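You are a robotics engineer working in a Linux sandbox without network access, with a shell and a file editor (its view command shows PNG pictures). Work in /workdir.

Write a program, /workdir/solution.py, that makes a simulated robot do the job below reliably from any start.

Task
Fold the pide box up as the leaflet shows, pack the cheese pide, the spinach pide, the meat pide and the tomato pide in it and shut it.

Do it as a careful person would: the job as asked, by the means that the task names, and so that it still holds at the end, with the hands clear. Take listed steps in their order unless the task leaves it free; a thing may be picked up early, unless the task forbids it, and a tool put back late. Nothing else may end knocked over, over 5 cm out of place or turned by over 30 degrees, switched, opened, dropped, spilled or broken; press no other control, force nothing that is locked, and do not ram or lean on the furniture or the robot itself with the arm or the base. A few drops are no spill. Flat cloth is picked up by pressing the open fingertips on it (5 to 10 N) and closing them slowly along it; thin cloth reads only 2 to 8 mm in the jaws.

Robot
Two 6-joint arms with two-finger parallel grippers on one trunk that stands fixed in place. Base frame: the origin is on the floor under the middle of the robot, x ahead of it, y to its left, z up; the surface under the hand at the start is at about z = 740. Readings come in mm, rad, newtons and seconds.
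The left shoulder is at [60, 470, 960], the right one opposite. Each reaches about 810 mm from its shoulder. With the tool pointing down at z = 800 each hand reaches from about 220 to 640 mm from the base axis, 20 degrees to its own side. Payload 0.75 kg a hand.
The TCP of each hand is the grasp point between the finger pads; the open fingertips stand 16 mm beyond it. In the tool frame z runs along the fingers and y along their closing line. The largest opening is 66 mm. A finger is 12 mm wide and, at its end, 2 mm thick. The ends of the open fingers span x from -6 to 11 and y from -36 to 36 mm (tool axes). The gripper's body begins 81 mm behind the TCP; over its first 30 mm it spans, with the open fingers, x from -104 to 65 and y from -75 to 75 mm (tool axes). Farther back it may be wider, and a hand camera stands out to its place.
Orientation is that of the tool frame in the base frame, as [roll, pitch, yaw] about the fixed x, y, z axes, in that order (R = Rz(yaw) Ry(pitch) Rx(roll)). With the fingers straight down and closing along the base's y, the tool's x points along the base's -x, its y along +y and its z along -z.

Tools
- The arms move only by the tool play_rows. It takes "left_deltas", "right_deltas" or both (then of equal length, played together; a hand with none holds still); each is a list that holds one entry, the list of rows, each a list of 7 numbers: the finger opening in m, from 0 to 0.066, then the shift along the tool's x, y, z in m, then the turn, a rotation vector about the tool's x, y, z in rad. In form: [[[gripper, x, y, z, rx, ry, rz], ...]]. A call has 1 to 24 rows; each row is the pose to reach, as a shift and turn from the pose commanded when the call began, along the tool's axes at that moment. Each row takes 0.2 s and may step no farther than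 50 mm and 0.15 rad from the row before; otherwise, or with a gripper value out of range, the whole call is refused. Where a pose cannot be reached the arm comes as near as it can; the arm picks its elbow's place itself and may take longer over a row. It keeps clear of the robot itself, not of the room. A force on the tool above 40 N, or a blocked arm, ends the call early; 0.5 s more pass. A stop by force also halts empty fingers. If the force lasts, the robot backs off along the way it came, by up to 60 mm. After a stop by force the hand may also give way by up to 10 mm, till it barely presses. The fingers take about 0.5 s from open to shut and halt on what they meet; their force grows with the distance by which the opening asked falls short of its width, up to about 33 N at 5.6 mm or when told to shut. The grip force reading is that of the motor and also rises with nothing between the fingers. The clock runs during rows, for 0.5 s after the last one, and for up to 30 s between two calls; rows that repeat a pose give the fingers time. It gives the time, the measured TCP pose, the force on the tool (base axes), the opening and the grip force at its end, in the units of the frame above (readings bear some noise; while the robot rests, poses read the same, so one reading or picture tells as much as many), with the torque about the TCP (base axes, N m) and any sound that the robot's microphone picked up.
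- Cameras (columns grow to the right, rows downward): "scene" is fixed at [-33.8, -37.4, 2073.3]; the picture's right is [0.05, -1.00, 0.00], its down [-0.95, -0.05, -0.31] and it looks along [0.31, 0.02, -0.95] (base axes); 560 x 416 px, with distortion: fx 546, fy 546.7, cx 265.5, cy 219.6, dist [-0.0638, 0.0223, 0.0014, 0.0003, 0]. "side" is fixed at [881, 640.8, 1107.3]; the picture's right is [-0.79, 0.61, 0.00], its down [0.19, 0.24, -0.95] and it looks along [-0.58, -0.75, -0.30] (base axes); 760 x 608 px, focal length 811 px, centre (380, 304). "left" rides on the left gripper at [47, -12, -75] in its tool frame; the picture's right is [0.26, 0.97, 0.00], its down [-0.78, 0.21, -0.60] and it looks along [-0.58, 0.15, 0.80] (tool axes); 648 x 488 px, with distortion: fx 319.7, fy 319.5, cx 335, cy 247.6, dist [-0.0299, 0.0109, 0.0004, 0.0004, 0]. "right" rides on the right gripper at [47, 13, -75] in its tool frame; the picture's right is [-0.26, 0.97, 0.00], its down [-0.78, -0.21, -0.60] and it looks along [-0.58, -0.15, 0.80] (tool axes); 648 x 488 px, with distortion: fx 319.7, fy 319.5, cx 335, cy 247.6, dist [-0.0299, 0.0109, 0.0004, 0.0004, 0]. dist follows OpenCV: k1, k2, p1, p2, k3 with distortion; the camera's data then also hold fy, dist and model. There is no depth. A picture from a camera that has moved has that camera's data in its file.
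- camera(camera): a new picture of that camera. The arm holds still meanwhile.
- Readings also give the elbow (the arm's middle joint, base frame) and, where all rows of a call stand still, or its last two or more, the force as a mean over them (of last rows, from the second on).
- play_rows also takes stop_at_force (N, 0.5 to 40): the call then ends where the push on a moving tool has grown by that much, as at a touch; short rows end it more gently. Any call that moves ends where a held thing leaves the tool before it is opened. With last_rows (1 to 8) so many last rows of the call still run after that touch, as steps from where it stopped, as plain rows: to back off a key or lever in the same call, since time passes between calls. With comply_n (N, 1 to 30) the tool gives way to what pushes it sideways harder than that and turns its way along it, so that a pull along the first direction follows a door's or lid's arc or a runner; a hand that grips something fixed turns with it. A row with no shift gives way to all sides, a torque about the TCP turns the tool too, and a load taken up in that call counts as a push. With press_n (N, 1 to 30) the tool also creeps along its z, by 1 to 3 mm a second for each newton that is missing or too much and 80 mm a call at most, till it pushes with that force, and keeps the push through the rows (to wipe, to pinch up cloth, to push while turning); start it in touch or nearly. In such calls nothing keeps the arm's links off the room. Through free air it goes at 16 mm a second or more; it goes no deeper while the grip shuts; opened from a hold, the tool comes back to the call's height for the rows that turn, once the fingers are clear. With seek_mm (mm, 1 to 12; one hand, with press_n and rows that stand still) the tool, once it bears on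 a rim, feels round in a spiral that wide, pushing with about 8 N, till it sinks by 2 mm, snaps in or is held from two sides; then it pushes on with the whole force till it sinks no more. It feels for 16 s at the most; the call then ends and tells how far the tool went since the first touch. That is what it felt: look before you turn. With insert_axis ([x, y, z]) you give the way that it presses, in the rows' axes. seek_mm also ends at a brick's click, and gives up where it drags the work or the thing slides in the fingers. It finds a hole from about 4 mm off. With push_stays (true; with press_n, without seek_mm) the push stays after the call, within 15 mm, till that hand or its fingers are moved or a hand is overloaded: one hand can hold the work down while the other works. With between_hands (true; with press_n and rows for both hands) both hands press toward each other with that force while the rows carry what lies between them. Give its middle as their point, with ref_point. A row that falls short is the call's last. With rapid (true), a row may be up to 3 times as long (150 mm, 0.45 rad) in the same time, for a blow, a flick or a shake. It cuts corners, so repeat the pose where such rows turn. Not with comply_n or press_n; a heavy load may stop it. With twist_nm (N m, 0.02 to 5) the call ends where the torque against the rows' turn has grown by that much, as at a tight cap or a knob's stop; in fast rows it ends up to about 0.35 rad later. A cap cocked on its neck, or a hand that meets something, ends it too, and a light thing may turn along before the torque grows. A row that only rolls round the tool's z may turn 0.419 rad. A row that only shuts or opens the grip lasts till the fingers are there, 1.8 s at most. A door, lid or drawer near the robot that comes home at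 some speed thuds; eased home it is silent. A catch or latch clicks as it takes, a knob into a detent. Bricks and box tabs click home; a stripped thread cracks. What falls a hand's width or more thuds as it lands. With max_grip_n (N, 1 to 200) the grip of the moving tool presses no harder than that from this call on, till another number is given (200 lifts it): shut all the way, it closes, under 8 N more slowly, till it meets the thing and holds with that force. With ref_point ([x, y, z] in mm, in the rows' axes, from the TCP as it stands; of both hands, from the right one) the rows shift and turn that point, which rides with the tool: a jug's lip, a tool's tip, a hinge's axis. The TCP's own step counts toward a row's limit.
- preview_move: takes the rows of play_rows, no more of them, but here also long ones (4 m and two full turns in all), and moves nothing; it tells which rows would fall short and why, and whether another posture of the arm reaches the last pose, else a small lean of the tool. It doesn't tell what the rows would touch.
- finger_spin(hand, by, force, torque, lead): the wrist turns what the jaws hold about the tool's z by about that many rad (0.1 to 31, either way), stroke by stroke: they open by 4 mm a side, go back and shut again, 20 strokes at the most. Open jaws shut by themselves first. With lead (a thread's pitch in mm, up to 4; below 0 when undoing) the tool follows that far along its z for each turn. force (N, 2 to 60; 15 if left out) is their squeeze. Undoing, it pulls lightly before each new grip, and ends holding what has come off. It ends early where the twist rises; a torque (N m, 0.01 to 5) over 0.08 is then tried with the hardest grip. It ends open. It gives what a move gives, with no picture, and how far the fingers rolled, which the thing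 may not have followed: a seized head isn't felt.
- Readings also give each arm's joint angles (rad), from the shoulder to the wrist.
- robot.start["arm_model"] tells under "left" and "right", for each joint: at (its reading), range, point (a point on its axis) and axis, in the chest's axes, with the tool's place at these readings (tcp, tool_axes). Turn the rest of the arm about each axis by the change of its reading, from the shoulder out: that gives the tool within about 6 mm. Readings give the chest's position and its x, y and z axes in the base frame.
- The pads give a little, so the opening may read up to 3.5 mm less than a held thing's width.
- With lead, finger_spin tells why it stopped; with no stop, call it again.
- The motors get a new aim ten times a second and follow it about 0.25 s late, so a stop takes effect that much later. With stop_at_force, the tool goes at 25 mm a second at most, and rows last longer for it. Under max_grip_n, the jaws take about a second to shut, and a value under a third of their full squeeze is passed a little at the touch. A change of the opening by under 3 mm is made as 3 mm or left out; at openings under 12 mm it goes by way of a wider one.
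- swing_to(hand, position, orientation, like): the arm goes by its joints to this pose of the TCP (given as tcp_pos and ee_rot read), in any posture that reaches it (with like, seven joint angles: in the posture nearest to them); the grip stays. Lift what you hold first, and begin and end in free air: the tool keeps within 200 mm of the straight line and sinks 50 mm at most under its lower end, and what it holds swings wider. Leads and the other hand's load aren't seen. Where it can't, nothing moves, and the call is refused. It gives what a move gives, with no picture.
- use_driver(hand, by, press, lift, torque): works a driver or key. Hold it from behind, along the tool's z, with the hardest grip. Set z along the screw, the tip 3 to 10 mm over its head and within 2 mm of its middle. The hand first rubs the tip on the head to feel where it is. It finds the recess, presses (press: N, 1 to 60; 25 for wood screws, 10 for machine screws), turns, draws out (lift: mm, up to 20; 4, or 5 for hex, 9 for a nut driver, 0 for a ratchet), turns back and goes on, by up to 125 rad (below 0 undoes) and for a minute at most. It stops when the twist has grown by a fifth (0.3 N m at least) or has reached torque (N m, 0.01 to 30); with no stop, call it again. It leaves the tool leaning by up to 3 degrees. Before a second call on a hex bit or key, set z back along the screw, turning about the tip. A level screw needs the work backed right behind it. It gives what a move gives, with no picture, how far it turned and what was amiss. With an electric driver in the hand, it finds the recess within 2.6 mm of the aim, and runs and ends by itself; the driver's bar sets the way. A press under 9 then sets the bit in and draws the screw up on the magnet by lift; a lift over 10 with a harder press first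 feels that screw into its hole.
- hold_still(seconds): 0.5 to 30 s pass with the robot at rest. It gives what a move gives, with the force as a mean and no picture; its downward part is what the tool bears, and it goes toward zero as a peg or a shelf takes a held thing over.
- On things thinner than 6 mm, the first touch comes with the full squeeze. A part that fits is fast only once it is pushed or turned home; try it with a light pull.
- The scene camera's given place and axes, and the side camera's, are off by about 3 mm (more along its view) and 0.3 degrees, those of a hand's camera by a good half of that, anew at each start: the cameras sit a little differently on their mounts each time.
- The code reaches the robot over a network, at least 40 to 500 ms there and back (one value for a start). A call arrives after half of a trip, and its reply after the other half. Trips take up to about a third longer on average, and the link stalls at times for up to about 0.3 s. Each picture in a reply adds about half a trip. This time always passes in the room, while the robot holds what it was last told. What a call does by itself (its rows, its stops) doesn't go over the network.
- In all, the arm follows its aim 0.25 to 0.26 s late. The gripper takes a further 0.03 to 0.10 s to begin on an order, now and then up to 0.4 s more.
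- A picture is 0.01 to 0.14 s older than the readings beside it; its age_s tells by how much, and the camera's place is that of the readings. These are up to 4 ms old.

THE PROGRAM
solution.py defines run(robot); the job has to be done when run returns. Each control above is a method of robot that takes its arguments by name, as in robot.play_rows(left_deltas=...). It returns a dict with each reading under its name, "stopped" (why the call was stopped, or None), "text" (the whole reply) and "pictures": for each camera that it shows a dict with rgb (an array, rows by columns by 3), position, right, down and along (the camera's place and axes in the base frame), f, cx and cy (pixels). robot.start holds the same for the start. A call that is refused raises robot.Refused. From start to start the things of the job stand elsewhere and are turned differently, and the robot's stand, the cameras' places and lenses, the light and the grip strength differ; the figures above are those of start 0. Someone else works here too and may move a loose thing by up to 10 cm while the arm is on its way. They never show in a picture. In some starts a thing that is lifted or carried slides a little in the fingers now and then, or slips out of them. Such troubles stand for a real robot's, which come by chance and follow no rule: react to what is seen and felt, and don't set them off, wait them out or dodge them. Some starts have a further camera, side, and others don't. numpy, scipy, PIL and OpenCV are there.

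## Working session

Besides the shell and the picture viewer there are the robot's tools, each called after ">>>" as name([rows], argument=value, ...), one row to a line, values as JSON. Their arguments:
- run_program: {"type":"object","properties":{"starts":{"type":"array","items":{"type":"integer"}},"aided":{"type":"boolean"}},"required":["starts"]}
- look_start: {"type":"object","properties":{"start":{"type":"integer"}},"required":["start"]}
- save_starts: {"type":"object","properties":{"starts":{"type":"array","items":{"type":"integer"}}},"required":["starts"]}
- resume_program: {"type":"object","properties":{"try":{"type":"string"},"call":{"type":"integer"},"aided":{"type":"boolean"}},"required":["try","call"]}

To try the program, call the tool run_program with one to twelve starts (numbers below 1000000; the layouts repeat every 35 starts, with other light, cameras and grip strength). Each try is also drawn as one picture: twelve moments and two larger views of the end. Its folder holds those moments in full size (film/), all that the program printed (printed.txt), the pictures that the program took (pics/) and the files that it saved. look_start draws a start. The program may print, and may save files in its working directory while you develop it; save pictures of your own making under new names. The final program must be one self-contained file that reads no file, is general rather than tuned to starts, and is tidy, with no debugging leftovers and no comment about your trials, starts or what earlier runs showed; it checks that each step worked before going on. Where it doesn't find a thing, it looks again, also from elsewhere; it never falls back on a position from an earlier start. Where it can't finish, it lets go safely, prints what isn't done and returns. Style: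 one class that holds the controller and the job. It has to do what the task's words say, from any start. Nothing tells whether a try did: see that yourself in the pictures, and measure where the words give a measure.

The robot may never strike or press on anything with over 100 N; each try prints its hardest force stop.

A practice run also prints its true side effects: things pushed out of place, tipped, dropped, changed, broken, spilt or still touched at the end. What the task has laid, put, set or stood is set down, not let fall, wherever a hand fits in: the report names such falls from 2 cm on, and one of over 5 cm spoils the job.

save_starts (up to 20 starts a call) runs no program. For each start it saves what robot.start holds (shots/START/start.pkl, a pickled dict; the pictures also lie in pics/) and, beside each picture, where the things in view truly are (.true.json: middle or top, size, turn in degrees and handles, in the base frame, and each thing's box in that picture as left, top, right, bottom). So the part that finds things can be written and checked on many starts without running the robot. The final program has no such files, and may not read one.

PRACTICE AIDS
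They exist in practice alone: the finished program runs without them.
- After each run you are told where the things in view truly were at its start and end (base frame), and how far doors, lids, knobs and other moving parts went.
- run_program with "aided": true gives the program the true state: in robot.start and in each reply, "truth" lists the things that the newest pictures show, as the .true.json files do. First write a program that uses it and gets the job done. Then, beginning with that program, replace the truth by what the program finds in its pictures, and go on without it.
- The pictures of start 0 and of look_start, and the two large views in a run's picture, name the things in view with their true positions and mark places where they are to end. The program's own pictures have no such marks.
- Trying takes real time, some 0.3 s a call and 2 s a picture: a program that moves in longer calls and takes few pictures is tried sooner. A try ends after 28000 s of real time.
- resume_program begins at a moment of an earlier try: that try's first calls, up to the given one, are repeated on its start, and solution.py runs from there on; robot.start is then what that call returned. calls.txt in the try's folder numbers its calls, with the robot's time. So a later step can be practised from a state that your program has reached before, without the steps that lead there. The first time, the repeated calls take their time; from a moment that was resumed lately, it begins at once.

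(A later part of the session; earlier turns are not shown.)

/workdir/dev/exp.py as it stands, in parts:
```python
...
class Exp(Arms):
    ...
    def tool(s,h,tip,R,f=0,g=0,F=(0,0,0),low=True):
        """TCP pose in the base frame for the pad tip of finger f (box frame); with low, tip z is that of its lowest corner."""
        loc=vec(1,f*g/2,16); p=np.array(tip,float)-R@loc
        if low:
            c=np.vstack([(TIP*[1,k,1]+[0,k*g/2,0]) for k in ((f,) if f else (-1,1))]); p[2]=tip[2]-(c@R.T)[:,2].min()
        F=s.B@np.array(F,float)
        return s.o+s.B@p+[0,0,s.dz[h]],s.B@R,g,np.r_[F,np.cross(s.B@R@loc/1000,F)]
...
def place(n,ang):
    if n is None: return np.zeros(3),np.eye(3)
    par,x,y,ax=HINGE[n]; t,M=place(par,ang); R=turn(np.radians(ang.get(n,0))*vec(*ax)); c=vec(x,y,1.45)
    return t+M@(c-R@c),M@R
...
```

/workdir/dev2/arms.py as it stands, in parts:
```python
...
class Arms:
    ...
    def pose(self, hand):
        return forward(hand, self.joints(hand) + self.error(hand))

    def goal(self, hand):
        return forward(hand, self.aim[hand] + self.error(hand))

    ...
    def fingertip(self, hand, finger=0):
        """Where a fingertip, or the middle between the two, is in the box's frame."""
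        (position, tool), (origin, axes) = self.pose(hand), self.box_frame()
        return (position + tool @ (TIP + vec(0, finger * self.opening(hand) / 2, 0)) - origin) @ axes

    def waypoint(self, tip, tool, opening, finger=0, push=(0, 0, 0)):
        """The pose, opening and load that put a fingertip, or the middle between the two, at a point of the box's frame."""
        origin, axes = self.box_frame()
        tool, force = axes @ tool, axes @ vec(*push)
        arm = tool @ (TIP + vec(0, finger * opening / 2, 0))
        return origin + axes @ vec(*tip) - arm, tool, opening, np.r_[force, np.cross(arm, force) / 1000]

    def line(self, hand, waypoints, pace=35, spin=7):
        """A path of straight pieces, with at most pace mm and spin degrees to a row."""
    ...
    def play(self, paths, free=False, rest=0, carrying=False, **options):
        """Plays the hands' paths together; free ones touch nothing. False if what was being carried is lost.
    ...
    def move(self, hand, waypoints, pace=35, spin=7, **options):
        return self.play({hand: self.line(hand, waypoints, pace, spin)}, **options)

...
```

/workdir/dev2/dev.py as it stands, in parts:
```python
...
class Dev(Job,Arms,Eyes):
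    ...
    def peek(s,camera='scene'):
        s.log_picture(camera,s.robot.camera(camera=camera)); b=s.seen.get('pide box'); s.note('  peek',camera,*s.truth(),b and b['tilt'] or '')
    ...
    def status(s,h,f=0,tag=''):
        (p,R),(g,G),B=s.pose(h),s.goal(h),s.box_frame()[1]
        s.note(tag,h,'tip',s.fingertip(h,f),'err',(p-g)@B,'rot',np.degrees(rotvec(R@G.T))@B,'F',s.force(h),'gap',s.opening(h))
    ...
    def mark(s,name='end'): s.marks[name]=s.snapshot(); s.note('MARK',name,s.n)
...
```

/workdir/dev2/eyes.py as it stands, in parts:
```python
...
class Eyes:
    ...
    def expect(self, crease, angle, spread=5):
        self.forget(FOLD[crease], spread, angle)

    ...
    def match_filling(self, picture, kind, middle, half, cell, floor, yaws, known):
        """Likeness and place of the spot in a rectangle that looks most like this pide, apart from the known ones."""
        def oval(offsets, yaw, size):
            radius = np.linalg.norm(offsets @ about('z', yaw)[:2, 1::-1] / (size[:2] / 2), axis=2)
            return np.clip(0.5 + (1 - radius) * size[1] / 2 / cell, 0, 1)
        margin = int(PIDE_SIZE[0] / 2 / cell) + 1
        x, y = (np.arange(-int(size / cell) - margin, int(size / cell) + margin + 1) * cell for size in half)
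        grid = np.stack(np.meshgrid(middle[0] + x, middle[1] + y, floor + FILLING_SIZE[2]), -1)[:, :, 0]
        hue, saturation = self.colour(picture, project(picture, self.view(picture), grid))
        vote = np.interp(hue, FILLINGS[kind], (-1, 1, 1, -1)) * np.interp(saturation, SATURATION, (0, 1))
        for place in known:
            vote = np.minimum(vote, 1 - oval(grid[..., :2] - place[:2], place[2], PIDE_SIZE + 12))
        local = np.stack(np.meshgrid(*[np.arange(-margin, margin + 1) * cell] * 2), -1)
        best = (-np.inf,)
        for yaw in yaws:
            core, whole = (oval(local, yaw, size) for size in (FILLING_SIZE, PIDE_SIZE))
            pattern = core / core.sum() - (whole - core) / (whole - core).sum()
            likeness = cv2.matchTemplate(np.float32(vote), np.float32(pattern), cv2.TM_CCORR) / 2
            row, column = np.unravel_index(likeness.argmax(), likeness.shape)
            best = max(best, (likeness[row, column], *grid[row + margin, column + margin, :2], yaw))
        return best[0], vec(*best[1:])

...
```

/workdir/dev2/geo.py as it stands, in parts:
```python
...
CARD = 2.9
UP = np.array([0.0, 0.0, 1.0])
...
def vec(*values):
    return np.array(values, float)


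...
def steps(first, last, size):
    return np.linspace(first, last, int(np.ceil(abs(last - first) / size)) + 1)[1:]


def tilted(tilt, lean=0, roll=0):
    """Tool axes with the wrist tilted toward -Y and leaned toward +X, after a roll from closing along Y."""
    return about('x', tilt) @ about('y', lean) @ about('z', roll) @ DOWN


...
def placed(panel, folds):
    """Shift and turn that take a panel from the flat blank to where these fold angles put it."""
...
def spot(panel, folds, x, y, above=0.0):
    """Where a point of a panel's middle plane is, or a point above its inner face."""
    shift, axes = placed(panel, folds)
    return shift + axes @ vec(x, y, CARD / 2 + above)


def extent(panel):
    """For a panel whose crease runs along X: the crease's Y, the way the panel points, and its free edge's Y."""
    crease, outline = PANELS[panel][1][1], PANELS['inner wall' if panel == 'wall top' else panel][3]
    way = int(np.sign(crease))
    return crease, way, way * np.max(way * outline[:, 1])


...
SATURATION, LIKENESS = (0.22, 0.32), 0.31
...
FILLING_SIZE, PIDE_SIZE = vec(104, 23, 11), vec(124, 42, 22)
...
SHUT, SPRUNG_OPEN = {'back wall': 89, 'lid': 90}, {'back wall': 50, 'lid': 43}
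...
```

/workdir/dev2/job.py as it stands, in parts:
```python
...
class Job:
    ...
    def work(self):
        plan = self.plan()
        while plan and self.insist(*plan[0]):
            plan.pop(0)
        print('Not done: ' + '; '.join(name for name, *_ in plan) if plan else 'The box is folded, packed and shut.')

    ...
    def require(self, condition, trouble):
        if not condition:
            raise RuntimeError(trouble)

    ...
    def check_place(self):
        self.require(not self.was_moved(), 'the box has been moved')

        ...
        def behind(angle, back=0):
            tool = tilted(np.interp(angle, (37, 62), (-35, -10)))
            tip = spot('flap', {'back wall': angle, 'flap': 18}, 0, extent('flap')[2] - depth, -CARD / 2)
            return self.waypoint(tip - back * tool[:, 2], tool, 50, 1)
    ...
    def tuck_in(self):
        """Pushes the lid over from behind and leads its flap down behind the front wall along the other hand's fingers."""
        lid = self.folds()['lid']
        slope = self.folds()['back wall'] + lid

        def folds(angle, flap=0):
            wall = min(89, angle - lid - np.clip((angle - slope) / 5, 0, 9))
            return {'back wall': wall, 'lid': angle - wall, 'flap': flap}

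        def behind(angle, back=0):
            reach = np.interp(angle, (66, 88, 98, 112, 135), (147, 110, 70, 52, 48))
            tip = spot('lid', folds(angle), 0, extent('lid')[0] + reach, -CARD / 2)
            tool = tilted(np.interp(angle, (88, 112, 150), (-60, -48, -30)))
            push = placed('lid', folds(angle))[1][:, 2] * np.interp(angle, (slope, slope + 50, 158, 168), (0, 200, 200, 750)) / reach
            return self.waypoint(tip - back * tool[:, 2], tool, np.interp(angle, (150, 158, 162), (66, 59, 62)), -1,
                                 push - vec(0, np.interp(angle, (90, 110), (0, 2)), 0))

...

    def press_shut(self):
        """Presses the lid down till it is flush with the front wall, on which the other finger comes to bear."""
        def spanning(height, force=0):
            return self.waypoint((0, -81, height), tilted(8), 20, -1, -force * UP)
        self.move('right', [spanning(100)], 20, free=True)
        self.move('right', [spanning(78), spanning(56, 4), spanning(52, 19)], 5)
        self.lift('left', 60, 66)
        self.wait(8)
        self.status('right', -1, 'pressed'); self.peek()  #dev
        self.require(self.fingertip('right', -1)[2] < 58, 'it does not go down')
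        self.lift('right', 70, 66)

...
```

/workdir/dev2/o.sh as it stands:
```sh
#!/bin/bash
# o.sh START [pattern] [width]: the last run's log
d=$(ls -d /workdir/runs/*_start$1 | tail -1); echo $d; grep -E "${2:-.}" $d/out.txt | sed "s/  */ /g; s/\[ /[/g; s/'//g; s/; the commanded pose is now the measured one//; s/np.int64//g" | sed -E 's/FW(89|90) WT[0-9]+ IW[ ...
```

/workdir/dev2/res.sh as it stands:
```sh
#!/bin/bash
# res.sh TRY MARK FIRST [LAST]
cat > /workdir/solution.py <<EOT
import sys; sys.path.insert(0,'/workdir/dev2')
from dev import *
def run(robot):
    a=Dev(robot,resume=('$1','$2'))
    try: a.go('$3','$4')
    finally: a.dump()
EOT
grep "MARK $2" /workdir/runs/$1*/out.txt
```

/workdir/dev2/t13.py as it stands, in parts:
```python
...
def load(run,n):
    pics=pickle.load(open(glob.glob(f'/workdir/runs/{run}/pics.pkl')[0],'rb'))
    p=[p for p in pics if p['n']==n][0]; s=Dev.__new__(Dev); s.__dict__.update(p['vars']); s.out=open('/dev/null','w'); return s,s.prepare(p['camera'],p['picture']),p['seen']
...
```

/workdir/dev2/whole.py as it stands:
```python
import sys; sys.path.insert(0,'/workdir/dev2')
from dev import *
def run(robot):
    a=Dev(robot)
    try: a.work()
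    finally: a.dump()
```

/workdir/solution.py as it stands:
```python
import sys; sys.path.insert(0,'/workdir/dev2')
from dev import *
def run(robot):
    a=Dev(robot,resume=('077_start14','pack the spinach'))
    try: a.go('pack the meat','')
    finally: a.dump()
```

```bash
cd /workdir/dev2; ./o.sh 14 "lid down|flap pushed|flap in|guide out|pressed|peek|SETB|on wall" 170 | sed -n '/on wall/,$p' | head -16; echo; for r in 077_start12 077_start13 077_start15 ; do d=$(ls -d /workdir/runs/$r*); echo $d; grep -E "lid down|flap pushed|flap in|guide out|pressed|peek|SETB|on wall" $d/out.txt | sed "s/  */ /g; s/\[ /[/g" | sed -E 's/FW(89|90) WT[0-9]+ IW[0-9]+ //g; s/ (ns|fs|nfe|ffe)(89|90|91)//g' | sed -n '/on wall/,$p' | head -16 | cut -c1-160; done
```

```text
[413 834s] on wall right tip [-0.4 -81.4 51.8] err [-0.4 0.5 -0.3] rot [0.4 -0.1 0.1] F [-2.8 -3.6 17.1] gap 0.0
[417 847s] lid down left tip [-1.2 44.9 83.6] err [-1.3 -5.8 2.9] rot [-0.9 0.1 0.3] F [0.2 1.6 3.5] gap 65.9
[418 847s] peek scene [320.9 -16.4 -0.7] FW91 WT86 IW93 BW90 LID50 FLAP55 nbe90 fbe90 
[419 849s] lid down left tip [-1.5 38.9 69.8] err [-1.5 -4.7 0.7] rot [-0.6 0.1 -0. ] F [0.1 0.2 2. ] gap 59.0
[420 849s] peek scene [321. -16.3 -0.7] FW91 WT86 IW93 BW90 LID66 FLAP55 nbe90 fbe90 
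[420 849s] MARK lid down 420
[422 856s] flap pushed right tip [0.6 -70.6 56. ] err [0.6 1.2 -1.2] rot [0.2 -0.2 -0.1] F [0.1 -2. 0.4] gap 0.0
[423 856s] peek scene [320.9 -16.9 -0.7] BW89 LID68 FLAP103 nbe90 fbe90 
[424 860s] flap in right tip [0.4 -73.2 48. ] err [0.4 -1.2 -1. ] rot [0.1 -0.2 0.1] F [-0.5 -3.4 -3.3] gap 0.0
[424 860s] flap in left tip [-1.5 34.5 66.1] err [-1.5 -5.4 6.8] rot [-1.1 -0.1 0.1] F [0.6 2.2 16.4] gap 63.0
[425 860s] peek scene [321. -16.6 -0.7] BW90 LID71 FLAP99 nbe90 fbe90 
[427 865s] SETBACK shut the lid the flap has not gone in
[440 891s] on wall right tip [-1.6 -81.8 51.9] err [-1.5 0.2 -0.2] rot [0.3 -0.1 0.6] F [-0.9 -2.7 15.6] gap 0.0
[443 900s] lid down left tip [-0.5 46.5 81.9] err [-0.5 -4.2 1.5] rot [-0.4 0.3 -0. ] F [0.2 0.5 2.6] gap 65.9
[444 900s] peek scene [321.4 -24.7 -0.9] BW81 LID62 FLAP57 nbe89 fbe89 
[445 902s] lid down left tip [-1.1 40.1 69.1] err [-1.1 -3.7 0.1] rot [-0.4 0.4 -0. ] F [-0.6 -1.3 1.6] gap 58.7

/workdir/runs/077_start12
[428 955s] on wall right tip [-0.8 -81.7 52.3] err [-0.7 0.3 0.3] rot [-0. -0.1 0.4] F [-2.7 -0.1 13.6] gap 0.0
[432 969s] lid down left tip [-1.5 46.5 82.2] err [-1.6 -4.2 1.7] rot [-0.6 0.4 0.2] F [0.3 1.6 2.7] gap 66.0
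[433 969s] peek scene [332.9 -13.4 -0.7] BW90 LID50 FLAP56 nbe90 fbe90 
[434 972s] lid down left tip [-1.7 40.8 69.6] err [-1.9 -2.8 0.6] rot [-0.3 0.3 0.3] F [1.3 0.7 2.1] gap 59.0
[435 972s] peek scene [333. -13.2 -0.7] BW90 LID65 FLAP56 nbe90 fbe90 
[435 972s] MARK lid down 435
[437 980s] flap pushed right tip [0.1 -71.4 57.1] err [0.1 0.5 -0. ] rot [-0.3 0. -0.1] F [-0.3 -2.2 0.1] gap 0.0
[438 980s] peek scene [332.9 -13.2 -0.7] BW90 LID66 FLAP102 nbe90 fbe90 
[439 984s] flap in right tip [0.9 -73.5 48.4] err [0.9 -1.4 -0.5] rot [-0.4 -0.1 0.3] F [-0.9 -4.4 -3.2] gap 0.0
[439 984s] flap in left tip [-1.9 37.5 65. ] err [-1.8 -2.6 6. ] rot [-0.7 -0.2 -0.1] F [-0.5 5.7 19.3] gap 62.8
[440 984s] peek scene [333. -13.7 -0.7] BW90 LID71 FLAP100 nbe90 fbe90 
[442 990s] SETBACK shut the lid the flap has not gone in
[455 1018s] on wall right tip [-1.3 -81.1 52. ] err [-1.3 0.9 -0. ] rot [0.3 -0.1 0.4] F [-2.2 -0.3 14.1] gap 0.0
[458 1028s] lid down left tip [-3. 47.4 80.4] err [-3.1 -3.3 0.1] rot [-0.2 0.4 -0. ] F [-0.8 1.7 1.1] gap 65.9
[459 1028s] peek scene [332.3 -16. -0.3] BW86 LID58 FLAP57 nbe89 fbe89 
[460 1031s] lid down left tip [-2.6 38.8 68.8] err [-2.5 -4.6 -0.3] rot [-0.3 0.3 -0.2] F [-2.5 0.5 0.7] gap 59.4
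/workdir/runs/077_start13
[427 722s] on wall right tip [-2.5 -82.1 51.1] err [-2.4 -0. -0.9] rot [-0.2 0.2 0.5] F [-2.5 -1. 14.9] gap 0.0
[431 734s] lid down left tip [0.2 45.3 81.8] err [0.4 -5.3 1.5] rot [-0.2 -0.3 -0.3] F [-1.2 0.6 2.7] gap 66.0
[432 734s] peek scene [342. -10.5 0. ] FW91 WT88 IW92 BW90 LID50 FLAP56 nbe90 fbe90 fw92 
[433 735s] lid down left tip [-0.3 39.2 68.2] err [-0.2 -4.4 -0.7] rot [-0.2 0.2 -0.2] F [-0.7 -0.2 1.7] gap 59.1
[434 735s] peek scene [342. -10.4 0. ] FW91 WT88 IW92 BW90 LID68 FLAP56 nbe90 fbe90 fw92 
[434 735s] MARK lid down 434
[436 742s] flap pushed right tip [0.2 -70.7 58. ] err [0.2 1.2 0.9] rot [0.1 -0.1 0.1] F [0.1 -2.8 -0.1] gap 0.0
[437 742s] peek scene [342. -10.3 0. ] BW88 LID72 FLAP106 nbe89 fbe89 fw92 
[438 745s] flap in right tip [0.9 -71.9 49.4] err [0.8 0. 0.4] rot [0.2 0.1 -0.2] F [0.2 -0.6 0.4] gap 0.0
[438 745s] flap in left tip [-2.7 39.5 49. ] err [-2.7 -0.6 -9.2] rot [0.6 0.6 -0. ] F [3.1 -2.7 5.9] gap 62.6
[439 745s] peek scene [341. -5.8 0. ] BW88 LID94 FLAP86 nbe90 fbe90 fw91 
[441 749s] guide out left tip [-2.6 35.8 47.9] err [0.5 -4. -0.9] rot [0.1 -0.4 -0.5] F [-0.7 1.3 4.2] gap 62.0
[442 749s] peek scene [340.9 -5.9 0. ] BW90 LID92 FLAP87 nbe90 fbe90 fw91 
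[446 756s] SETBACK shut the lid stopped in row 3 (right hand): the force on the tool passed its limit at 40 N (the readings are from after the stop); the comman
[459 789s] pressed right tip [-1.4 -83.5 50.6] err [-1.3 -2.6 -1.5] rot [-0.5 0.2 -0.1] F [0.5 0.4 26.9] gap 19.4
[460 789s] peek scene [342.4 -37.5 2. ] LID95 FLAP84 nw91 fw91 
/workdir/runs/077_start15
[417 876s] on wall right tip [-2.1 -83.7 50.7] err [-2. -1.5 -1.2] rot [-0.5 -0. 0.6] F [-3.4 -3.6 14.4] gap 0.0
[421 890s] lid down left tip [0.1 47. 82.1] err [-0.1 -3.6 1.5] rot [-0.7 0.1 0.3] F [-0.8 1.8 2.7] gap 66.0
[422 890s] peek scene [332. -22.3 2.7] BW90 LID52 FLAP56 nbe90 fbe90 fw93 
[423 892s] lid down left tip [-0.4 40.9 67.5] err [-0.5 -2.4 -1.6] rot [-0.3 0.2 0.2] F [0.4 1.3 2.3] gap 59.5
[424 892s] peek scene [332.2 -22.2 2.8] FW91 WT84 IW96 BW90 LID68 FLAP56 nbe90 fbe90 fw93 
[424 892s] MARK lid down 424
[426 900s] flap pushed right tip [1.1 -69.5 58. ] err [1. 2.4 0.8] rot [-0. -0.4 0. ] F [0.1 -2.2 -0.9] gap 0.0
[427 900s] peek scene [332.9 -22.7 2.7] BW90 LID71 FLAP106 nbe90 fbe90 fw93 
[428 904s] flap in right tip [-0.1 -73.9 48.1] err [-0.1 -1.8 -0.9] rot [-0.4 -0.2 0.1] F [0.5 -5.1 -0.9] gap 0.0
[428 904s] flap in left tip [-1.1 40.1 53.5] err [-1. 0.3 -5. ] rot [0.3 0.1 -0. ] F [2.1 -1.6 9.8] gap 63.1
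[429 904s] peek scene [332.2 -22. 2.7] BW87 LID88 FLAP96 nbe89 fbe89 fw93 
[431 909s] guide out left tip [-1.2 39.4 51.1] err [-0.2 -1. -2.2] rot [0. 0.1 -0. ] F [0.1 -0.7 3.5] gap 62.4
[432 909s] peek scene [332.2 -22.2 2.7] BW87 LID91 FLAP88 nbe89 nw92 fbe89 fw93 
[436 927s] pressed right tip [0.1 -83. 49.6] err [0. -1.9 -2.5] rot [-0.7 -0.2 0.3] F [1.1 -1.3 27.1] gap 19.7
[437 927s] peek scene [332.2 -22. 2.7] BW87 LID92 FLAP87 nbe89 fbe89 fw93 
```

```bash
cd /workdir/dev2; cp job.py job_v5.py; python - <<'E'
import re
s=open('eyes.py').read()
s=s.replace("vote = np.minimum(vote, 1 - oval(grid[..., :2] - place[:2], place[2], PIDE_SIZE + 12))","vote = np.minimum(vote, 1 - 2 * oval(grid[..., :2] - place[:2], place[2], PIDE_SIZE + 12))")
s=s.replace("""            likeness = cv2.matchTemplate(np.float32(vote), np.float32(pattern), cv2.TM_CCORR) / 2
""","""            likeness = cv2.matchTemplate(np.float32(vote), np.float32(pattern), cv2.TM_CCORR) / 2
            likeness *= cv2.matchTemplate(np.float32(vote > 0.3), np.float32(core / core.sum()), cv2.TM_CCORR) > LIKENESS
""")
open('eyes.py','w').write(s)
s=open('job.py').read()
a=s.index("            push = placed('lid', folds(angle))[1][:, 2] * np.interp(angle, (slope, slope + 50, 158, 168)")
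b=s.index("    def press_shut(self):")
s=s[:a]+'''            moment = np.interp(angle, (slope, slope + 50, ajar, 171, 175), (0, 200, 200, 850, 1150))
            push = placed('lid', folds(angle))[1][:, 2] * moment / reach - vec(0, np.interp(angle, (90, 110), (0, 2)), 0)
            return self.waypoint(tip - back * tool[:, 2], tool, np.interp(angle, (150, 158, 162), (66, 59, 62)), -1, push)

        def guiding(y, z, tilt, push=0, x=0):
            return self.waypoint((x, y, z), tilted(tilt), 0, push=(0, push, 0))

        def tucking(flap):
            _, y, z = spot('flap', folds(ajar, flap), 0, extent('flap')[2], -CARD / 2)
            return guiding(y - 2, max(z - 14, 56), np.interp(flap, (55, 105), (12, 27)), np.interp(flap, (50, 70), (0, 4)))

        def entered():
            return self.fingertip('left', -1)[2] < 58.5
        self.fly('right', guiding(-110, 100, 55))
        self.check_place()
        self.move('right', [guiding(-82, 64, 55)], 20, free=True)
        self.move('right', [self.waypoint((0, -82, 52), tilted(55), 0, push=-14 * UP)], 4)
        self.status('right', 0, 'on wall')  #dev
        position, *others = behind(slope - 8, 45)
        self.fly('left', (position + 70 * UP, *others))
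        self.move('left', [behind(slope - 8, 45), behind(slope - 8)], 25, free=True)
        for first, last in ((slope - 8, 142), (142, ajar)):
            self.move('left', [behind(angle) for angle in steps(first, last, 4)], 15, rest=1)
            self.status('left', -1, 'lid down'); self.peek()  #dev
            self.require(self.pose('left')[0][2] - self.goal('left')[0][2] < 6.5, 'a wing has caught on a wall')
        for crease, angle in SPRUNG_OPEN.items():
            self.expect(crease, angle, 8)
        self.mark('lid down')  #dev
        self.move('right', [guiding(*place) for place in ((-82, 54, 55), (-95, 57, 55), (-125, 60, 50), (-120, 75, 12))], 20, free=True)
        self.move('right', [tucking(flap) for flap in steps(40, 105, 6)], 8, rest=1)
        self.status('right', 0, 'flap pushed'); self.peek()  #dev
        # The guiding fingers slide along the flap's edge, so that it does not stick on them.
        for first, last, x in ((ajar, 171, (0, 20)), (171, 175, (20, -20)), (175, 176, (-20, 20))):
            angles = np.linspace(first, last, 10)
            guide = [guiding(-72, np.interp(angle, (ajar, 165), (56, 49)), np.interp(angle, (ajar, 171), (27, 35)), 3, along)
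                     for angle, along in zip(angles, np.linspace(*x, 10))]
            self.play({'left': self.line('left', [behind(angle) for angle in angles]), 'right': self.line('right', guide)}, rest=1)
            self.status('right', 0, 'flap in'); self.status('left', -1, 'flap in'); self.peek()  #dev
            if entered():
                break
        self.move('left', [(*self.pose('left'), self.asked['left'], 6 * self.load['left'] / np.linalg.norm(self.load['left']))])
        self.move('right', [guiding(*place, 0, x[1]) for place in ((-82, 57, 38), (-95, 61, 38), (-125, 64, 38), (-125, 100, 25))], 8)
        self.status('left', -1, 'guide out'); self.peek()  #dev
        self.require(entered(), 'the flap has not gone in')

'''+s[b:]
s=s.replace("""        lid = self.folds()['lid']
        slope = self.folds()['back wall'] + lid

        def folds(angle, flap=0):""","""        lid, ajar = self.folds()['lid'], 161.5
        slope = self.folds()['back wall'] + lid

        def folds(angle, flap=0):""")
open('job.py','w').write(s)
E
grep -n "MARK" /workdir/runs/078_start14*/out.txt; grep -n "MARK pack the tomato\|MARK see all" /workdir/runs/077*/out.txt /workdir/runs/068*/out.txt; ./res.sh 078_start14 'pack the tomato' 'shut'; cat /workdir/solution.py
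```

```text
59:[402 803s] MARK pack the meat pide 402
68:[407 816s] MARK pack the tomato pide 407
76:[420 849s] MARK lid down 420
90:[434 874s] MARK setback 434 434
99:[446 902s] MARK lid down 446
119:[469 948s] MARK setback 469 469
127:[481 975s] MARK lid down 481
142:[495 1001s] MARK setback 495 495
157:[512 1035s] MARK setback 512 512
158:[512 1035s] MARK end 512
/workdir/runs/077_start11/out.txt:297:[388 754s] MARK pack the tomato pide 388
/workdir/runs/077_start11/out.txt:303:[391 758s] MARK see all pides in the tray 391
/workdir/runs/077_start12/out.txt:339:[419 932s] MARK pack the tomato pide 419
/workdir/runs/077_start12/out.txt:345:[422 938s] MARK see all pides in the tray 422
/workdir/runs/077_start13/out.txt:325:[418 704s] MARK pack the tomato pide 418
/workdir/runs/077_start13/out.txt:331:[421 709s] MARK see all pides in the tray 421
/workdir/runs/077_start14/out.txt:373:[426 846s] MARK pack the tomato pide 426
/workdir/runs/077_start14/out.txt:379:[429 852s] MARK see all pides in the tray 429
/workdir/runs/077_start15/out.txt:328:[408 855s] MARK pack the tomato pide 408
/workdir/runs/077_start15/out.txt:334:[411 860s] MARK see all pides in the tray 411
/workdir/runs/068_start1/out.txt:341:[440 824s] MARK pack the tomato pide 440
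/workdir/runs/068_start1/out.txt:347:[443 829s] MARK see all pides in the tray 443
/workdir/runs/068_start3/out.txt:309:[375 653s] MARK pack the tomato pide 375
/workdir/runs/068_start3/out.txt:315:[378 658s] MARK see all pides in the tray 378
/workdir/runs/068_start5/out.txt:293:[384 743s] MARK pack the tomato pide 384
/workdir/runs/068_start5/out.txt:299:[387 748s] MARK see all pides in the tray 387
/workdir/runs/068_start7/out.txt:304:[383 814s] MARK pack the tomato pide 383
/workdir/runs/068_start7/out.txt:310:[386 819s] MARK see all pides in the tray 386
/workdir/runs/068_start8/out.txt:325:[438 773s] MARK pack the tomato pide 438
/workdir/runs/068_start8/out.txt:331:[441 778s] MARK see all pides in the tray 441
[407 816s] MARK pack the tomato pide 407
import sys; sys.path.insert(0,'/workdir/dev2')
from dev import *
def run(robot):
    a=Dev(robot,resume=('078_start14','pack the tomato'))
    try: a.go('shut','')
    finally: a.dump()
```

```bash
cd /workdir/dev2; ./res.sh '0[67][78]_start' 'pack the tomato' 'shut' >/dev/null; cat > /tmp/t.py <<'E'
E
cp /workdir/solution.py /tmp/stub.py; cp whole.py /workdir/solution.py; timeout 500 python dry.py 0 2>&1 | tail -8; cp /tmp/stub.py /workdir/solution.py
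```

```text
[226 594s]    grip right 34.25 0.0 75.50193507702232
[227 595s]    grip right 34.25 0.0 75.50193507702232
[249 643s]    grip right 20.0 0.0 118.30468863064229
[249 643s]    grip right 20.0 0.0 118.30468863064229
[250 646s]    grip right 20.0 0.0 118.30468863064229
[251 648s]    grip right 20.0 0.0 118.30468863064229
The box is folded, packed and shut.
time 736.6999999999998 calls 285
```

>>> resume_program(try="078_start14", call=407, aided=true)

```text
start 14: the program ran to its end; ended at 889 s after 29 calls; force stops 0; side effects: none; picture: runs/079_start14/film.png
truly, at the start (base frame, mm): pide box middle [364.0, -15.0, 741.0], turned 22.0 degrees; cheese pide middle [626.0, 228.0, 763.0], turned -88.0 degrees; pide box inside top [363.0, -13.0, 743.0], turned 22.0 degrees; spinach pide middle [625.0, 74.0, 762.0], turned -93.0 degrees; meat pide middle [623.0, -80.0, 762.0], turned -89.0 degrees; tomato pide middle [622.0, -234.0, 763.0], turned -94.0 degrees; mosaic lamp shade middle [470.0, 650.0, 799.0], turned -90.0 degrees; brass shade ring middle [400.0, 770.0, 747.0], turned -90.0 degrees; pide box inner wall middle [426.0, -168.0, 741.0], turned to -0.0 degrees (shut 90.0, open 0.0); pide box wall top middle [416.0, -143.0, 741.0], turned to -0.0 degrees (shut 90.0, open 0.0); pide box left front ear middle [280.0, -170.0, 741.0], turned to -0.0 degrees (shut 90.0, open 0.0); pide box front wall middle [405.0, -117.0, 741.0], turned to -0.0 degrees (shut 90.0, open 0.0); pide box left side middle [238.0, -66.0, 741.0], turned to 0.0 degrees (shut 90.0, open 0.0); brass lamp foot middle [420.0, 950.0, 808.0], turned -90.0 degrees; pide box right front ear middle [532.0, -68.0, 741.0], turned to -0.0 degrees (shut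 90.0, open 0.0); pide box right side middle [490.0, 36.0, 741.0], turned to 0.0 degrees (shut 90.0, open 0.0)
truly, at the end (base frame, mm): pide box middle [322.0, -15.0, 741.0], turned 0.0 degrees; pide box inside top [322.0, -13.0, 743.0], turned 0.0 degrees; meat pide middle [316.0, -12.0, 753.0], turned -91.0 degrees; tomato pide middle [622.0, -234.0, 763.0], turned -94.0 degrees; mosaic lamp shade middle [470.0, 650.0, 799.0], turned -90.0 degrees; pide box wall top middle [322.0, -98.0, 790.0], turned to 85.6 degrees (shut 90.0, open 0.0); pide box front wall middle [322.0, -102.0, 766.0], turned to 89.4 degrees (shut 90.0, open 0.0); pide box inner wall middle [322.0, -95.0, 766.0], turned to 93.5 degrees (shut 90.0, open 0.0); pide box lid flap middle [322.0, -90.0, 772.0], turned to 87.6 degrees (shut 90.0, open 0.0); brass shade ring middle [400.0, 770.0, 747.0], turned -90.0 degrees; pide box lid middle [322.0, -8.0, 791.0], turned to 91.9 degrees (shut 90.0, open 0.0); pide box back wall middle [322.0, 73.0, 766.0], turned to 87.3 degrees (shut 90.0, open 0.0); pide box left lid wing middle [216.0, -12.0, 772.0], turned to 92.5 degrees (shut 90.0, open 0.0); pide box left side middle [210.0, -15.0, 766.0], turned to 89.7 degrees (shut 90.0, open 0.0)
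truly, parts that move: pide box inner wall turns from 90 (shut) to 0 (open) degrees: -0 at the start, -0 to 93.5 on the way, 93.5 at the end; pide box wall top turns from 90 (shut) to 0 (open) degrees: -0 at the start, -0 to 85.8 on the way, 85.6 at the end; pide box left front ear turns from 90 (shut) to 0 (open) degrees: -0 at the start, -0 to 90.1 on the way, 89.6 at the end; pide box front wall turns from 90 (shut) to 0 (open) degrees: -0 at the start, -0 to 90.6 on the way, 89.4 at the end; pide box left side turns from 90 (shut) to 0 (open) degrees: 0 at the start, 0 to 89.8 on the way, 89.7 at the end; pide box right front ear turns from 90 (shut) to 0 (open) degrees: -0 at the start, -0 to -0 on the way, -0 at the end; pide box right side turns from 90 (shut) to 0 (open) degrees: 0 at the start, 0 to 89 on the way, 89 at the end; pide box left back ear turns from 90 (shut) to 0 (open) degrees: 85.4 at the start, 85.4 to 90.1 on the way, 89.4 at the end
The box is folded, packed and shut.
```

>>> resume_program(try="077_start12", call=419, aided=true)

```text
start 12: the program ran to its end; ended at 1011 s after 29 calls; force stops 0; side effects: none; picture: runs/080_start12/film.png
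truly, at the start (base frame, mm): pide box middle [311.0, 27.0, 741.0], turned 30.0 degrees; cheese pide middle [548.0, 225.0, 763.0], turned -84.0 degrees; pide box inside top [311.0, 28.0, 743.0], turned 30.0 degrees; spinach pide middle [556.0, 71.0, 762.0], turned -89.0 degrees; meat pide middle [563.0, -83.0, 762.0], turned -85.0 degrees; tomato pide middle [571.0, -237.0, 763.0], turned -90.0 degrees; pide box right back ear middle [373.0, 190.0, 741.0], turned to 0.0 degrees (shut 90.0, open 0.0); pide box right lid wing middle [309.0, 280.0, 741.0], turned to 0.0 degrees (shut 90.0, open 0.0); pide box right side middle [429.0, 95.0, 741.0], turned to 0.0 degrees (shut 90.0, open 0.0); pide box back wall middle [256.0, 123.0, 741.0], turned to -0.0 degrees (shut 90.0, open 0.0); pide box lid middle [202.0, 214.0, 741.0], turned to 0.0 degrees (shut 90.0, open 0.0); pide box left front ear middle [251.0, -139.0, 741.0], turned to 0.0 degrees (shut 90.0, open 0.0); pide box inner wall middle [395.0, -116.0, 741.0], turned to -0.0 degrees (shut 90.0, open 0.0); pide box wall top middle [381.0, -93.0, 741.0], turned to -0.0 degrees (shut 90.0, open 0.0); pide box front wall middle [367.0, -69.0, 741.0], turned to -0.0 degrees (shut 90.0, open 0.0); pide box right front ear middle [485.0, -2.0, 741.0], turned to -0.0 degrees (shut 90.0, open 0.0)
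truly, at the end (base frame, mm): pide box middle [333.0, -12.0, 741.0], turned 0.0 degrees; cheese pide middle [410.0, -7.0, 754.0], turned -92.0 degrees; pide box inside top [333.0, -11.0, 743.0], turned 0.0 degrees; spinach pide middle [261.0, -9.0, 753.0], turned -90.0 degrees; meat pide middle [368.0, -12.0, 753.0], turned -89.0 degrees; tomato pide middle [314.0, -10.0, 754.0], turned -89.0 degrees; pide box wall top middle [333.0, -96.0, 790.0], turned to 85.9 degrees (shut 90.0, open 0.0); pide box left front ear middle [251.0, -96.0, 766.0], turned to 89.6 degrees (shut 90.0, open 0.0); pide box front wall middle [333.0, -99.0, 766.0], turned to 89.4 degrees (shut 90.0, open 0.0); pide box inner wall middle [333.0, -92.0, 766.0], turned to 93.3 degrees (shut 90.0, open 0.0); pide box lid flap middle [333.0, -88.0, 773.0], turned to 87.7 degrees (shut 90.0, open 0.0); pide box right front ear middle [416.0, -95.0, 766.0], turned to 89.6 degrees (shut 90.0, open 0.0); mosaic lamp shade middle [420.0, 750.0, 799.0], turned -90.0 degrees; pide box lid middle [333.0, -5.0, 791.0], turned to 91.7 degrees (shut 90.0, open 0.0); pide box left side middle [221.0, -13.0, 766.0], turned to 89.4 degrees (shut 90.0, open 0.0)
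truly, parts that move: pide box right back ear turns from 90 (shut) to 0 (open) degrees: 0 at the start, -14.4 to 153.6 on the way, 89.4 at the end; pide box right lid wing turns from 90 (shut) to 0 (open) degrees: 0 at the start, 0 to 172 on the way, 93.9 at the end; pide box right side turns from 90 (shut) to 0 (open) degrees: 0 at the start, -0.1 to 141.5 on the way, 89 at the end; pide box back wall turns from 90 (shut) to 0 (open) degrees: -0 at the start, -1.1 to 90.5 on the way, 87.3 at the end; pide box lid turns from 90 (shut) to 0 (open) degrees: 0 at the start, -0.8 to 91.8 on the way, 91.7 at the end; pide box left front ear turns from 90 (shut) to 0 (open) degrees: 0 at the start, -22.2 to 157 on the way, 89.6 at the end; pide box inner wall turns from 90 (shut) to 0 (open) degrees: -0 at the start, -0 to 124.5 on the way, 93.3 at the end; pide box wall top turns from 90 (shut) to 0 (open) degrees: -0 at the start, -0.6 to 89.9 on the way, 85.9 at the end
The box is folded, packed and shut.
```

```bash
cd /workdir/dev2; for r in 079_start14 080_start12; do d=$(ls -d /workdir/runs/$r*); echo $d; grep -E "lid down|flap pushed|flap in|guide out|pressed|peek|SETB|on wall|CHECK" $d/out.txt | sed "s/  */ /g; s/\[ /[/g" | sed -E 's/FW(89|90) WT[0-9]+ IW[0-9]+ //g; s/ (ns|fs|nfe|ffe)(89|90|91)//g' | sed -n '/on wall/,$p' | head -24 | cut -c1-160; done
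```

```text
/workdir/runs/079_start14
[413 834s] on wall right tip [-0.3 -81.3 51.8] err [-0.3 0.6 -0.2] rot [0.2 -0. 0.1] F [-2.3 -1.2 15.8] gap 0.0
[417 847s] lid down left tip [-1.3 45.5 82.9] err [-1.3 -5.2 2.4] rot [-0.7 0.1 0. ] F [-1. 0.7 2.3] gap 65.9
[418 847s] peek scene [320.9 -16.5 -0.7] BW90 LID49 FLAP55 nbe90 fbe90 fw92 
[419 850s] lid down left tip [-1.6 38.4 67.4] err [-1.6 -3.7 0.7] rot [-0.6 -0. -0. ] F [1.8 -1. 2.3] gap 62.6
[420 850s] peek scene [321. -16.4 -0.7] BW90 LID68 FLAP55 nbe90 fbe90 fw92 
[420 850s] MARK lid down 420
[422 857s] flap pushed right tip [-0.6 -74.9 54.5] err [-0.7 -1.9 -1.5] rot [-0.3 -0.1 -0.4] F [1.6 -3.4 -4. ] gap 0.0
[423 857s] peek scene [320.9 -16.5 -0.7] BW90 LID68 FLAP99 nbe90 fbe90 fw92 
[424 860s] flap in right tip [15.6 -69.9 46.6] err [-4.3 2.2 -2.4] rot [-0.1 0.2 0.6] F [-2.5 -3.7 -1. ] gap 0.0
[424 860s] flap in left tip [-1.6 39.9 54.7] err [-1.7 0.1 -4.1] rot [-0.1 0.4 0.1] F [3.5 -1.2 9.4] gap 63.4
[425 860s] peek scene [322.3 -15.2 0.4] BW87 LID87 FLAP105 nbe89 fbe89 fw92 
[427 866s] guide out left tip [-2.1 40.1 52.5] err [-0.7 0.1 -2.2] rot [-0.1 0.3 0.1] F [3.2 -3.4 3.4] gap 63.0
[428 866s] peek scene [322.1 -15.2 0.1] BW87 LID89 FLAP89 nbe89 nw93 fbe89 fw92 
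[432 883s] pressed right tip [-1.4 -83.7 50.2] err [-1.3 -2.7 -1.9] rot [-0.3 0.5 -0. ] F [-1.1 -2.8 19.9] gap 19.8
[433 883s] peek scene [322. -15. 0.] BW87 LID92 FLAP88 nbe89 nw92 fbe89 
/workdir/runs/080_start12
[425 950s] on wall right tip [0. -82.1 52.3] err [0.1 -0.1 0.3] rot [-0.1 -0.1 0.3] F [0.2 0.9 12.2] gap 0.0
[429 964s] lid down left tip [-1.7 47.5 83.1] err [-2. -3.2 2.5] rot [-0.7 0.5 0.3] F [-0. 2.2 3. ] gap 66.0
[430 964s] peek scene [332.3 -13.4 -0.5] BW90 LID48 FLAP56 nbe90 fbe90 
[431 968s] lid down left tip [-2.3 39.8 68. ] err [-2.2 -2.3 1.3] rot [-0.6 0.2 -0.1] F [1.5 -1. 2.2] gap 62.6
[432 968s] peek scene [332.4 -13.4 -0.5] BW90 LID67 FLAP56 nbe90 fbe90 
[432 968s] MARK lid down 432
[434 975s] flap pushed right tip [0.2 -75.1 53.8] err [0.3 -2.1 -2.2] rot [-0.6 0.2 0.2] F [0.8 -1.7 -3.4] gap 0.0
[435 975s] peek scene [332.7 -13.7 -0.4] BW90 LID66 FLAP98 nbe90 fbe90 
[436 980s] flap in right tip [15.4 -71.6 47.3] err [-4.4 0.5 -1.7] rot [-0.4 0.4 0.7] F [-3.7 -2.1 -0.5] gap 0.0
[436 980s] flap in left tip [-2.6 40.6 54.8] err [-2.8 1. -4. ] rot [0.1 0.5 0.3] F [5.1 -4.3 10. ] gap 63.8
[437 980s] peek scene [334. -13.5 0. ] BW87 LID87 FLAP103 nbe89 fbe89 
[439 986s] guide out left tip [-3.6 41. 53.5] err [-1.3 0.2 -1.3] rot [-0.2 0.5 0.4] F [2.1 -3.7 3.4] gap 63.2
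[440 986s] peek scene [333.2 -12.9 0.3] BW87 LID88 FLAP90 nbe89 nw93 fbe89 
[444 1003s] pressed right tip [-0.5 -82.3 51. ] err [-0.5 -1.6 -1. ] rot [-0.2 0.1 -0.1] F [-1. -0.7 23.1] gap 19.4
[445 1003s] peek scene [333. -12.4 0. ] BW87 LID92 FLAP88 nbe89 fbe89 
```

```bash
cd /workdir/dev2; cat > build.py <<'E'
"""Concatenates the parts into /workdir/solution.py."""
import re
HEAD='''"""Folds the pide box, packs the four pides in it and shuts it.

A hinged model of the blank is fitted to the pictures, together with the errors of the arms' readings and of the
cameras' mounts. Every fold is a path worked out on that model and is checked by eye, grip or sound before the next.
Lengths are in mm and forces in N; joint angles are in rad, all other angles in degrees.
"""
'''
def clean(name):
    return ''.join(l for l in open(name) if '#dev' not in l)
def body(name):
    return re.split(r'^class \w+:\n', clean(name), flags=re.M)[1].rstrip('\n')+'\n'
text=(HEAD+clean('geo.py').rstrip('\n')+'\n\n\nclass PidePacker:\n    """The controller and the job."""\n\n'+body('job.py')
      +'\n    # Driving the arms. A waypoint is a TCP position, tool axes, an opening and the load that the tool is to exert.\n\n'+body('arms.py')
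      +'\n    # Estimating from pictures\n\n'+body('eyes.py')
      +'\n\ndef run(robot):\n    PidePacker(robot).work()\n')
open('/workdir/solution.py','w').write(text); open('/workdir/dev2/final.py','w').write(text)
compile(text,'solution.py','exec')
names=re.findall(r'^    def (\w+)',text,re.M)
print(len(text.splitlines()),'lines; longest',max(map(len,text.splitlines())),'; duplicates',{n for n in names if names.count(n)>1})
for n in names+re.findall(r'^def (\w+)',text,re.M)+re.findall(r'\b([A-Z][A-Z_]+)\b(?=[^\n]* = )',text):
    if len(re.findall(r'\b'+n+r'\b',text))<2: print('unused',n)
E
python build.py; python -m pyflakes /workdir/solution.py 2>&1 | head; grep -n "self.note\|self.mark\|self.peek\|self.status\|log_" /workdir/solution.py; cat dry.py
```

```text
1678 lines; longest 136 ; duplicates set()
unused __init__
unused run
python3.13: No module named pyflakes
"""Runs solution.py against an ideal robot, to catch unreachable poses and typos."""
import sys,runpy,os,pickle
sys.path[:0]=['/workdir/dev2','/workdir/dev']; import dev,util; from geo import *
os.makedirs('/tmp/dry',exist_ok=True); os.chdir('/tmp/dry'); D=dev.Dev
S=int(sys.argv[1]) if len(sys.argv)>1 else 25
def send(s,rows,options):
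    for h in rows[0]:
        s.command[h]=rows[-1][h][:2]; q=s.aim[h]; P,R=forward(h,q); j=q*JOINT_SIGN[h]
        s.reply.update({h+'_joint angles':[j[0],j[1],0,*j[2:]],h+'_tcp_pos':P,h+'_ee_rot':Rotation.from_matrix(R).as_euler('xyz'),h+'_finger_gap':max(s.asked[h],36 if s.nowname.startswith('pack') else 8)})
    D.last=s; s.n+=1; s.reply['time_s']+=.9+.2*len(rows)
def find(s): c,y=util.boxpose(util.truth(S)); s.state[BOX]=[*c,y]; return True
D.send=send; D.find_blank=find; D.picture=lambda s,c:{'camera':c}; D.absorb=lambda s,*a,**k:True; D.sight_fingers=D.probe=D.peek=D.status=D.learn=D.was_moved=lambda *a,**k:None
def judge(s,p,g,span):
    for c,a in g[0].items(): s.expect(c,a)
D.judge=judge; ins=D.insist
def insist(s,name,*a): s.nowname=name; return ins(s,name,*a)
D.insist=insist
def look(s,c,reach=0,span=10):
    for n,i in FOLD.items():
        if s.doubt[i,i]==144 and s.state[i]<15: s.expect(n,17)
    return True
D.look=look
def sight(s,p,kind,middle,half,floor,known=()):
    t=util.truth(S)[kind+' pide']; k=s.__dict__.setdefault('cnt',{})
    if floor==TABLE+CARD:
        if kind not in k: return None
        k[kind]+=1; o,B=s.box_frame(); return vec(*(o+B[:,0]*SLOTS[kind][min(k[kind],1)])[:2],s.state[BOX][2])
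    if half==(28,28): k[kind]=-1
    return vec(*t['centre'][:2],t['yaw']%180-90)
D.spot_pide=sight; D.match_filling=lambda s,p,k,place,*a:(1,place); D.floor_at=lambda *a:BOARD; D.pides=lambda *a:None; D.redness=lambda *a:1
D.dump=lambda s:print('time',s.reply['time_s'],'calls',s.n)
RANGE={}; chk=D.check
def check(s,h,q,g): RANGE.setdefault((h,s.nowname),[]).append(s.aim[h].copy()); chk(s,h,q,g)
D.check=check
class Rb:
    class Refused(Exception): pass
    def hold_still(s,seconds): D.last.reply['text']='click'; D.last.reply['time_s']+=seconds; return D.last.reply
    start=pickle.load(open(f'/workdir/shots/{S}/start.pkl','rb'))
try: runpy.run_path('/workdir/solution.py')['run'](Rb())
finally: os.system('grep -E "CHECK|SETB|grip" out.txt')

if len(sys.argv)>2:
    for (h,n),Q in RANGE.items():
        Q=np.array(Q); print(h,n[:24].ljust(24),*(f'q{i+1} {Q[:,i].min():.2f}..{Q[:,i].max():.2f}' for i in range(1,6)))
```

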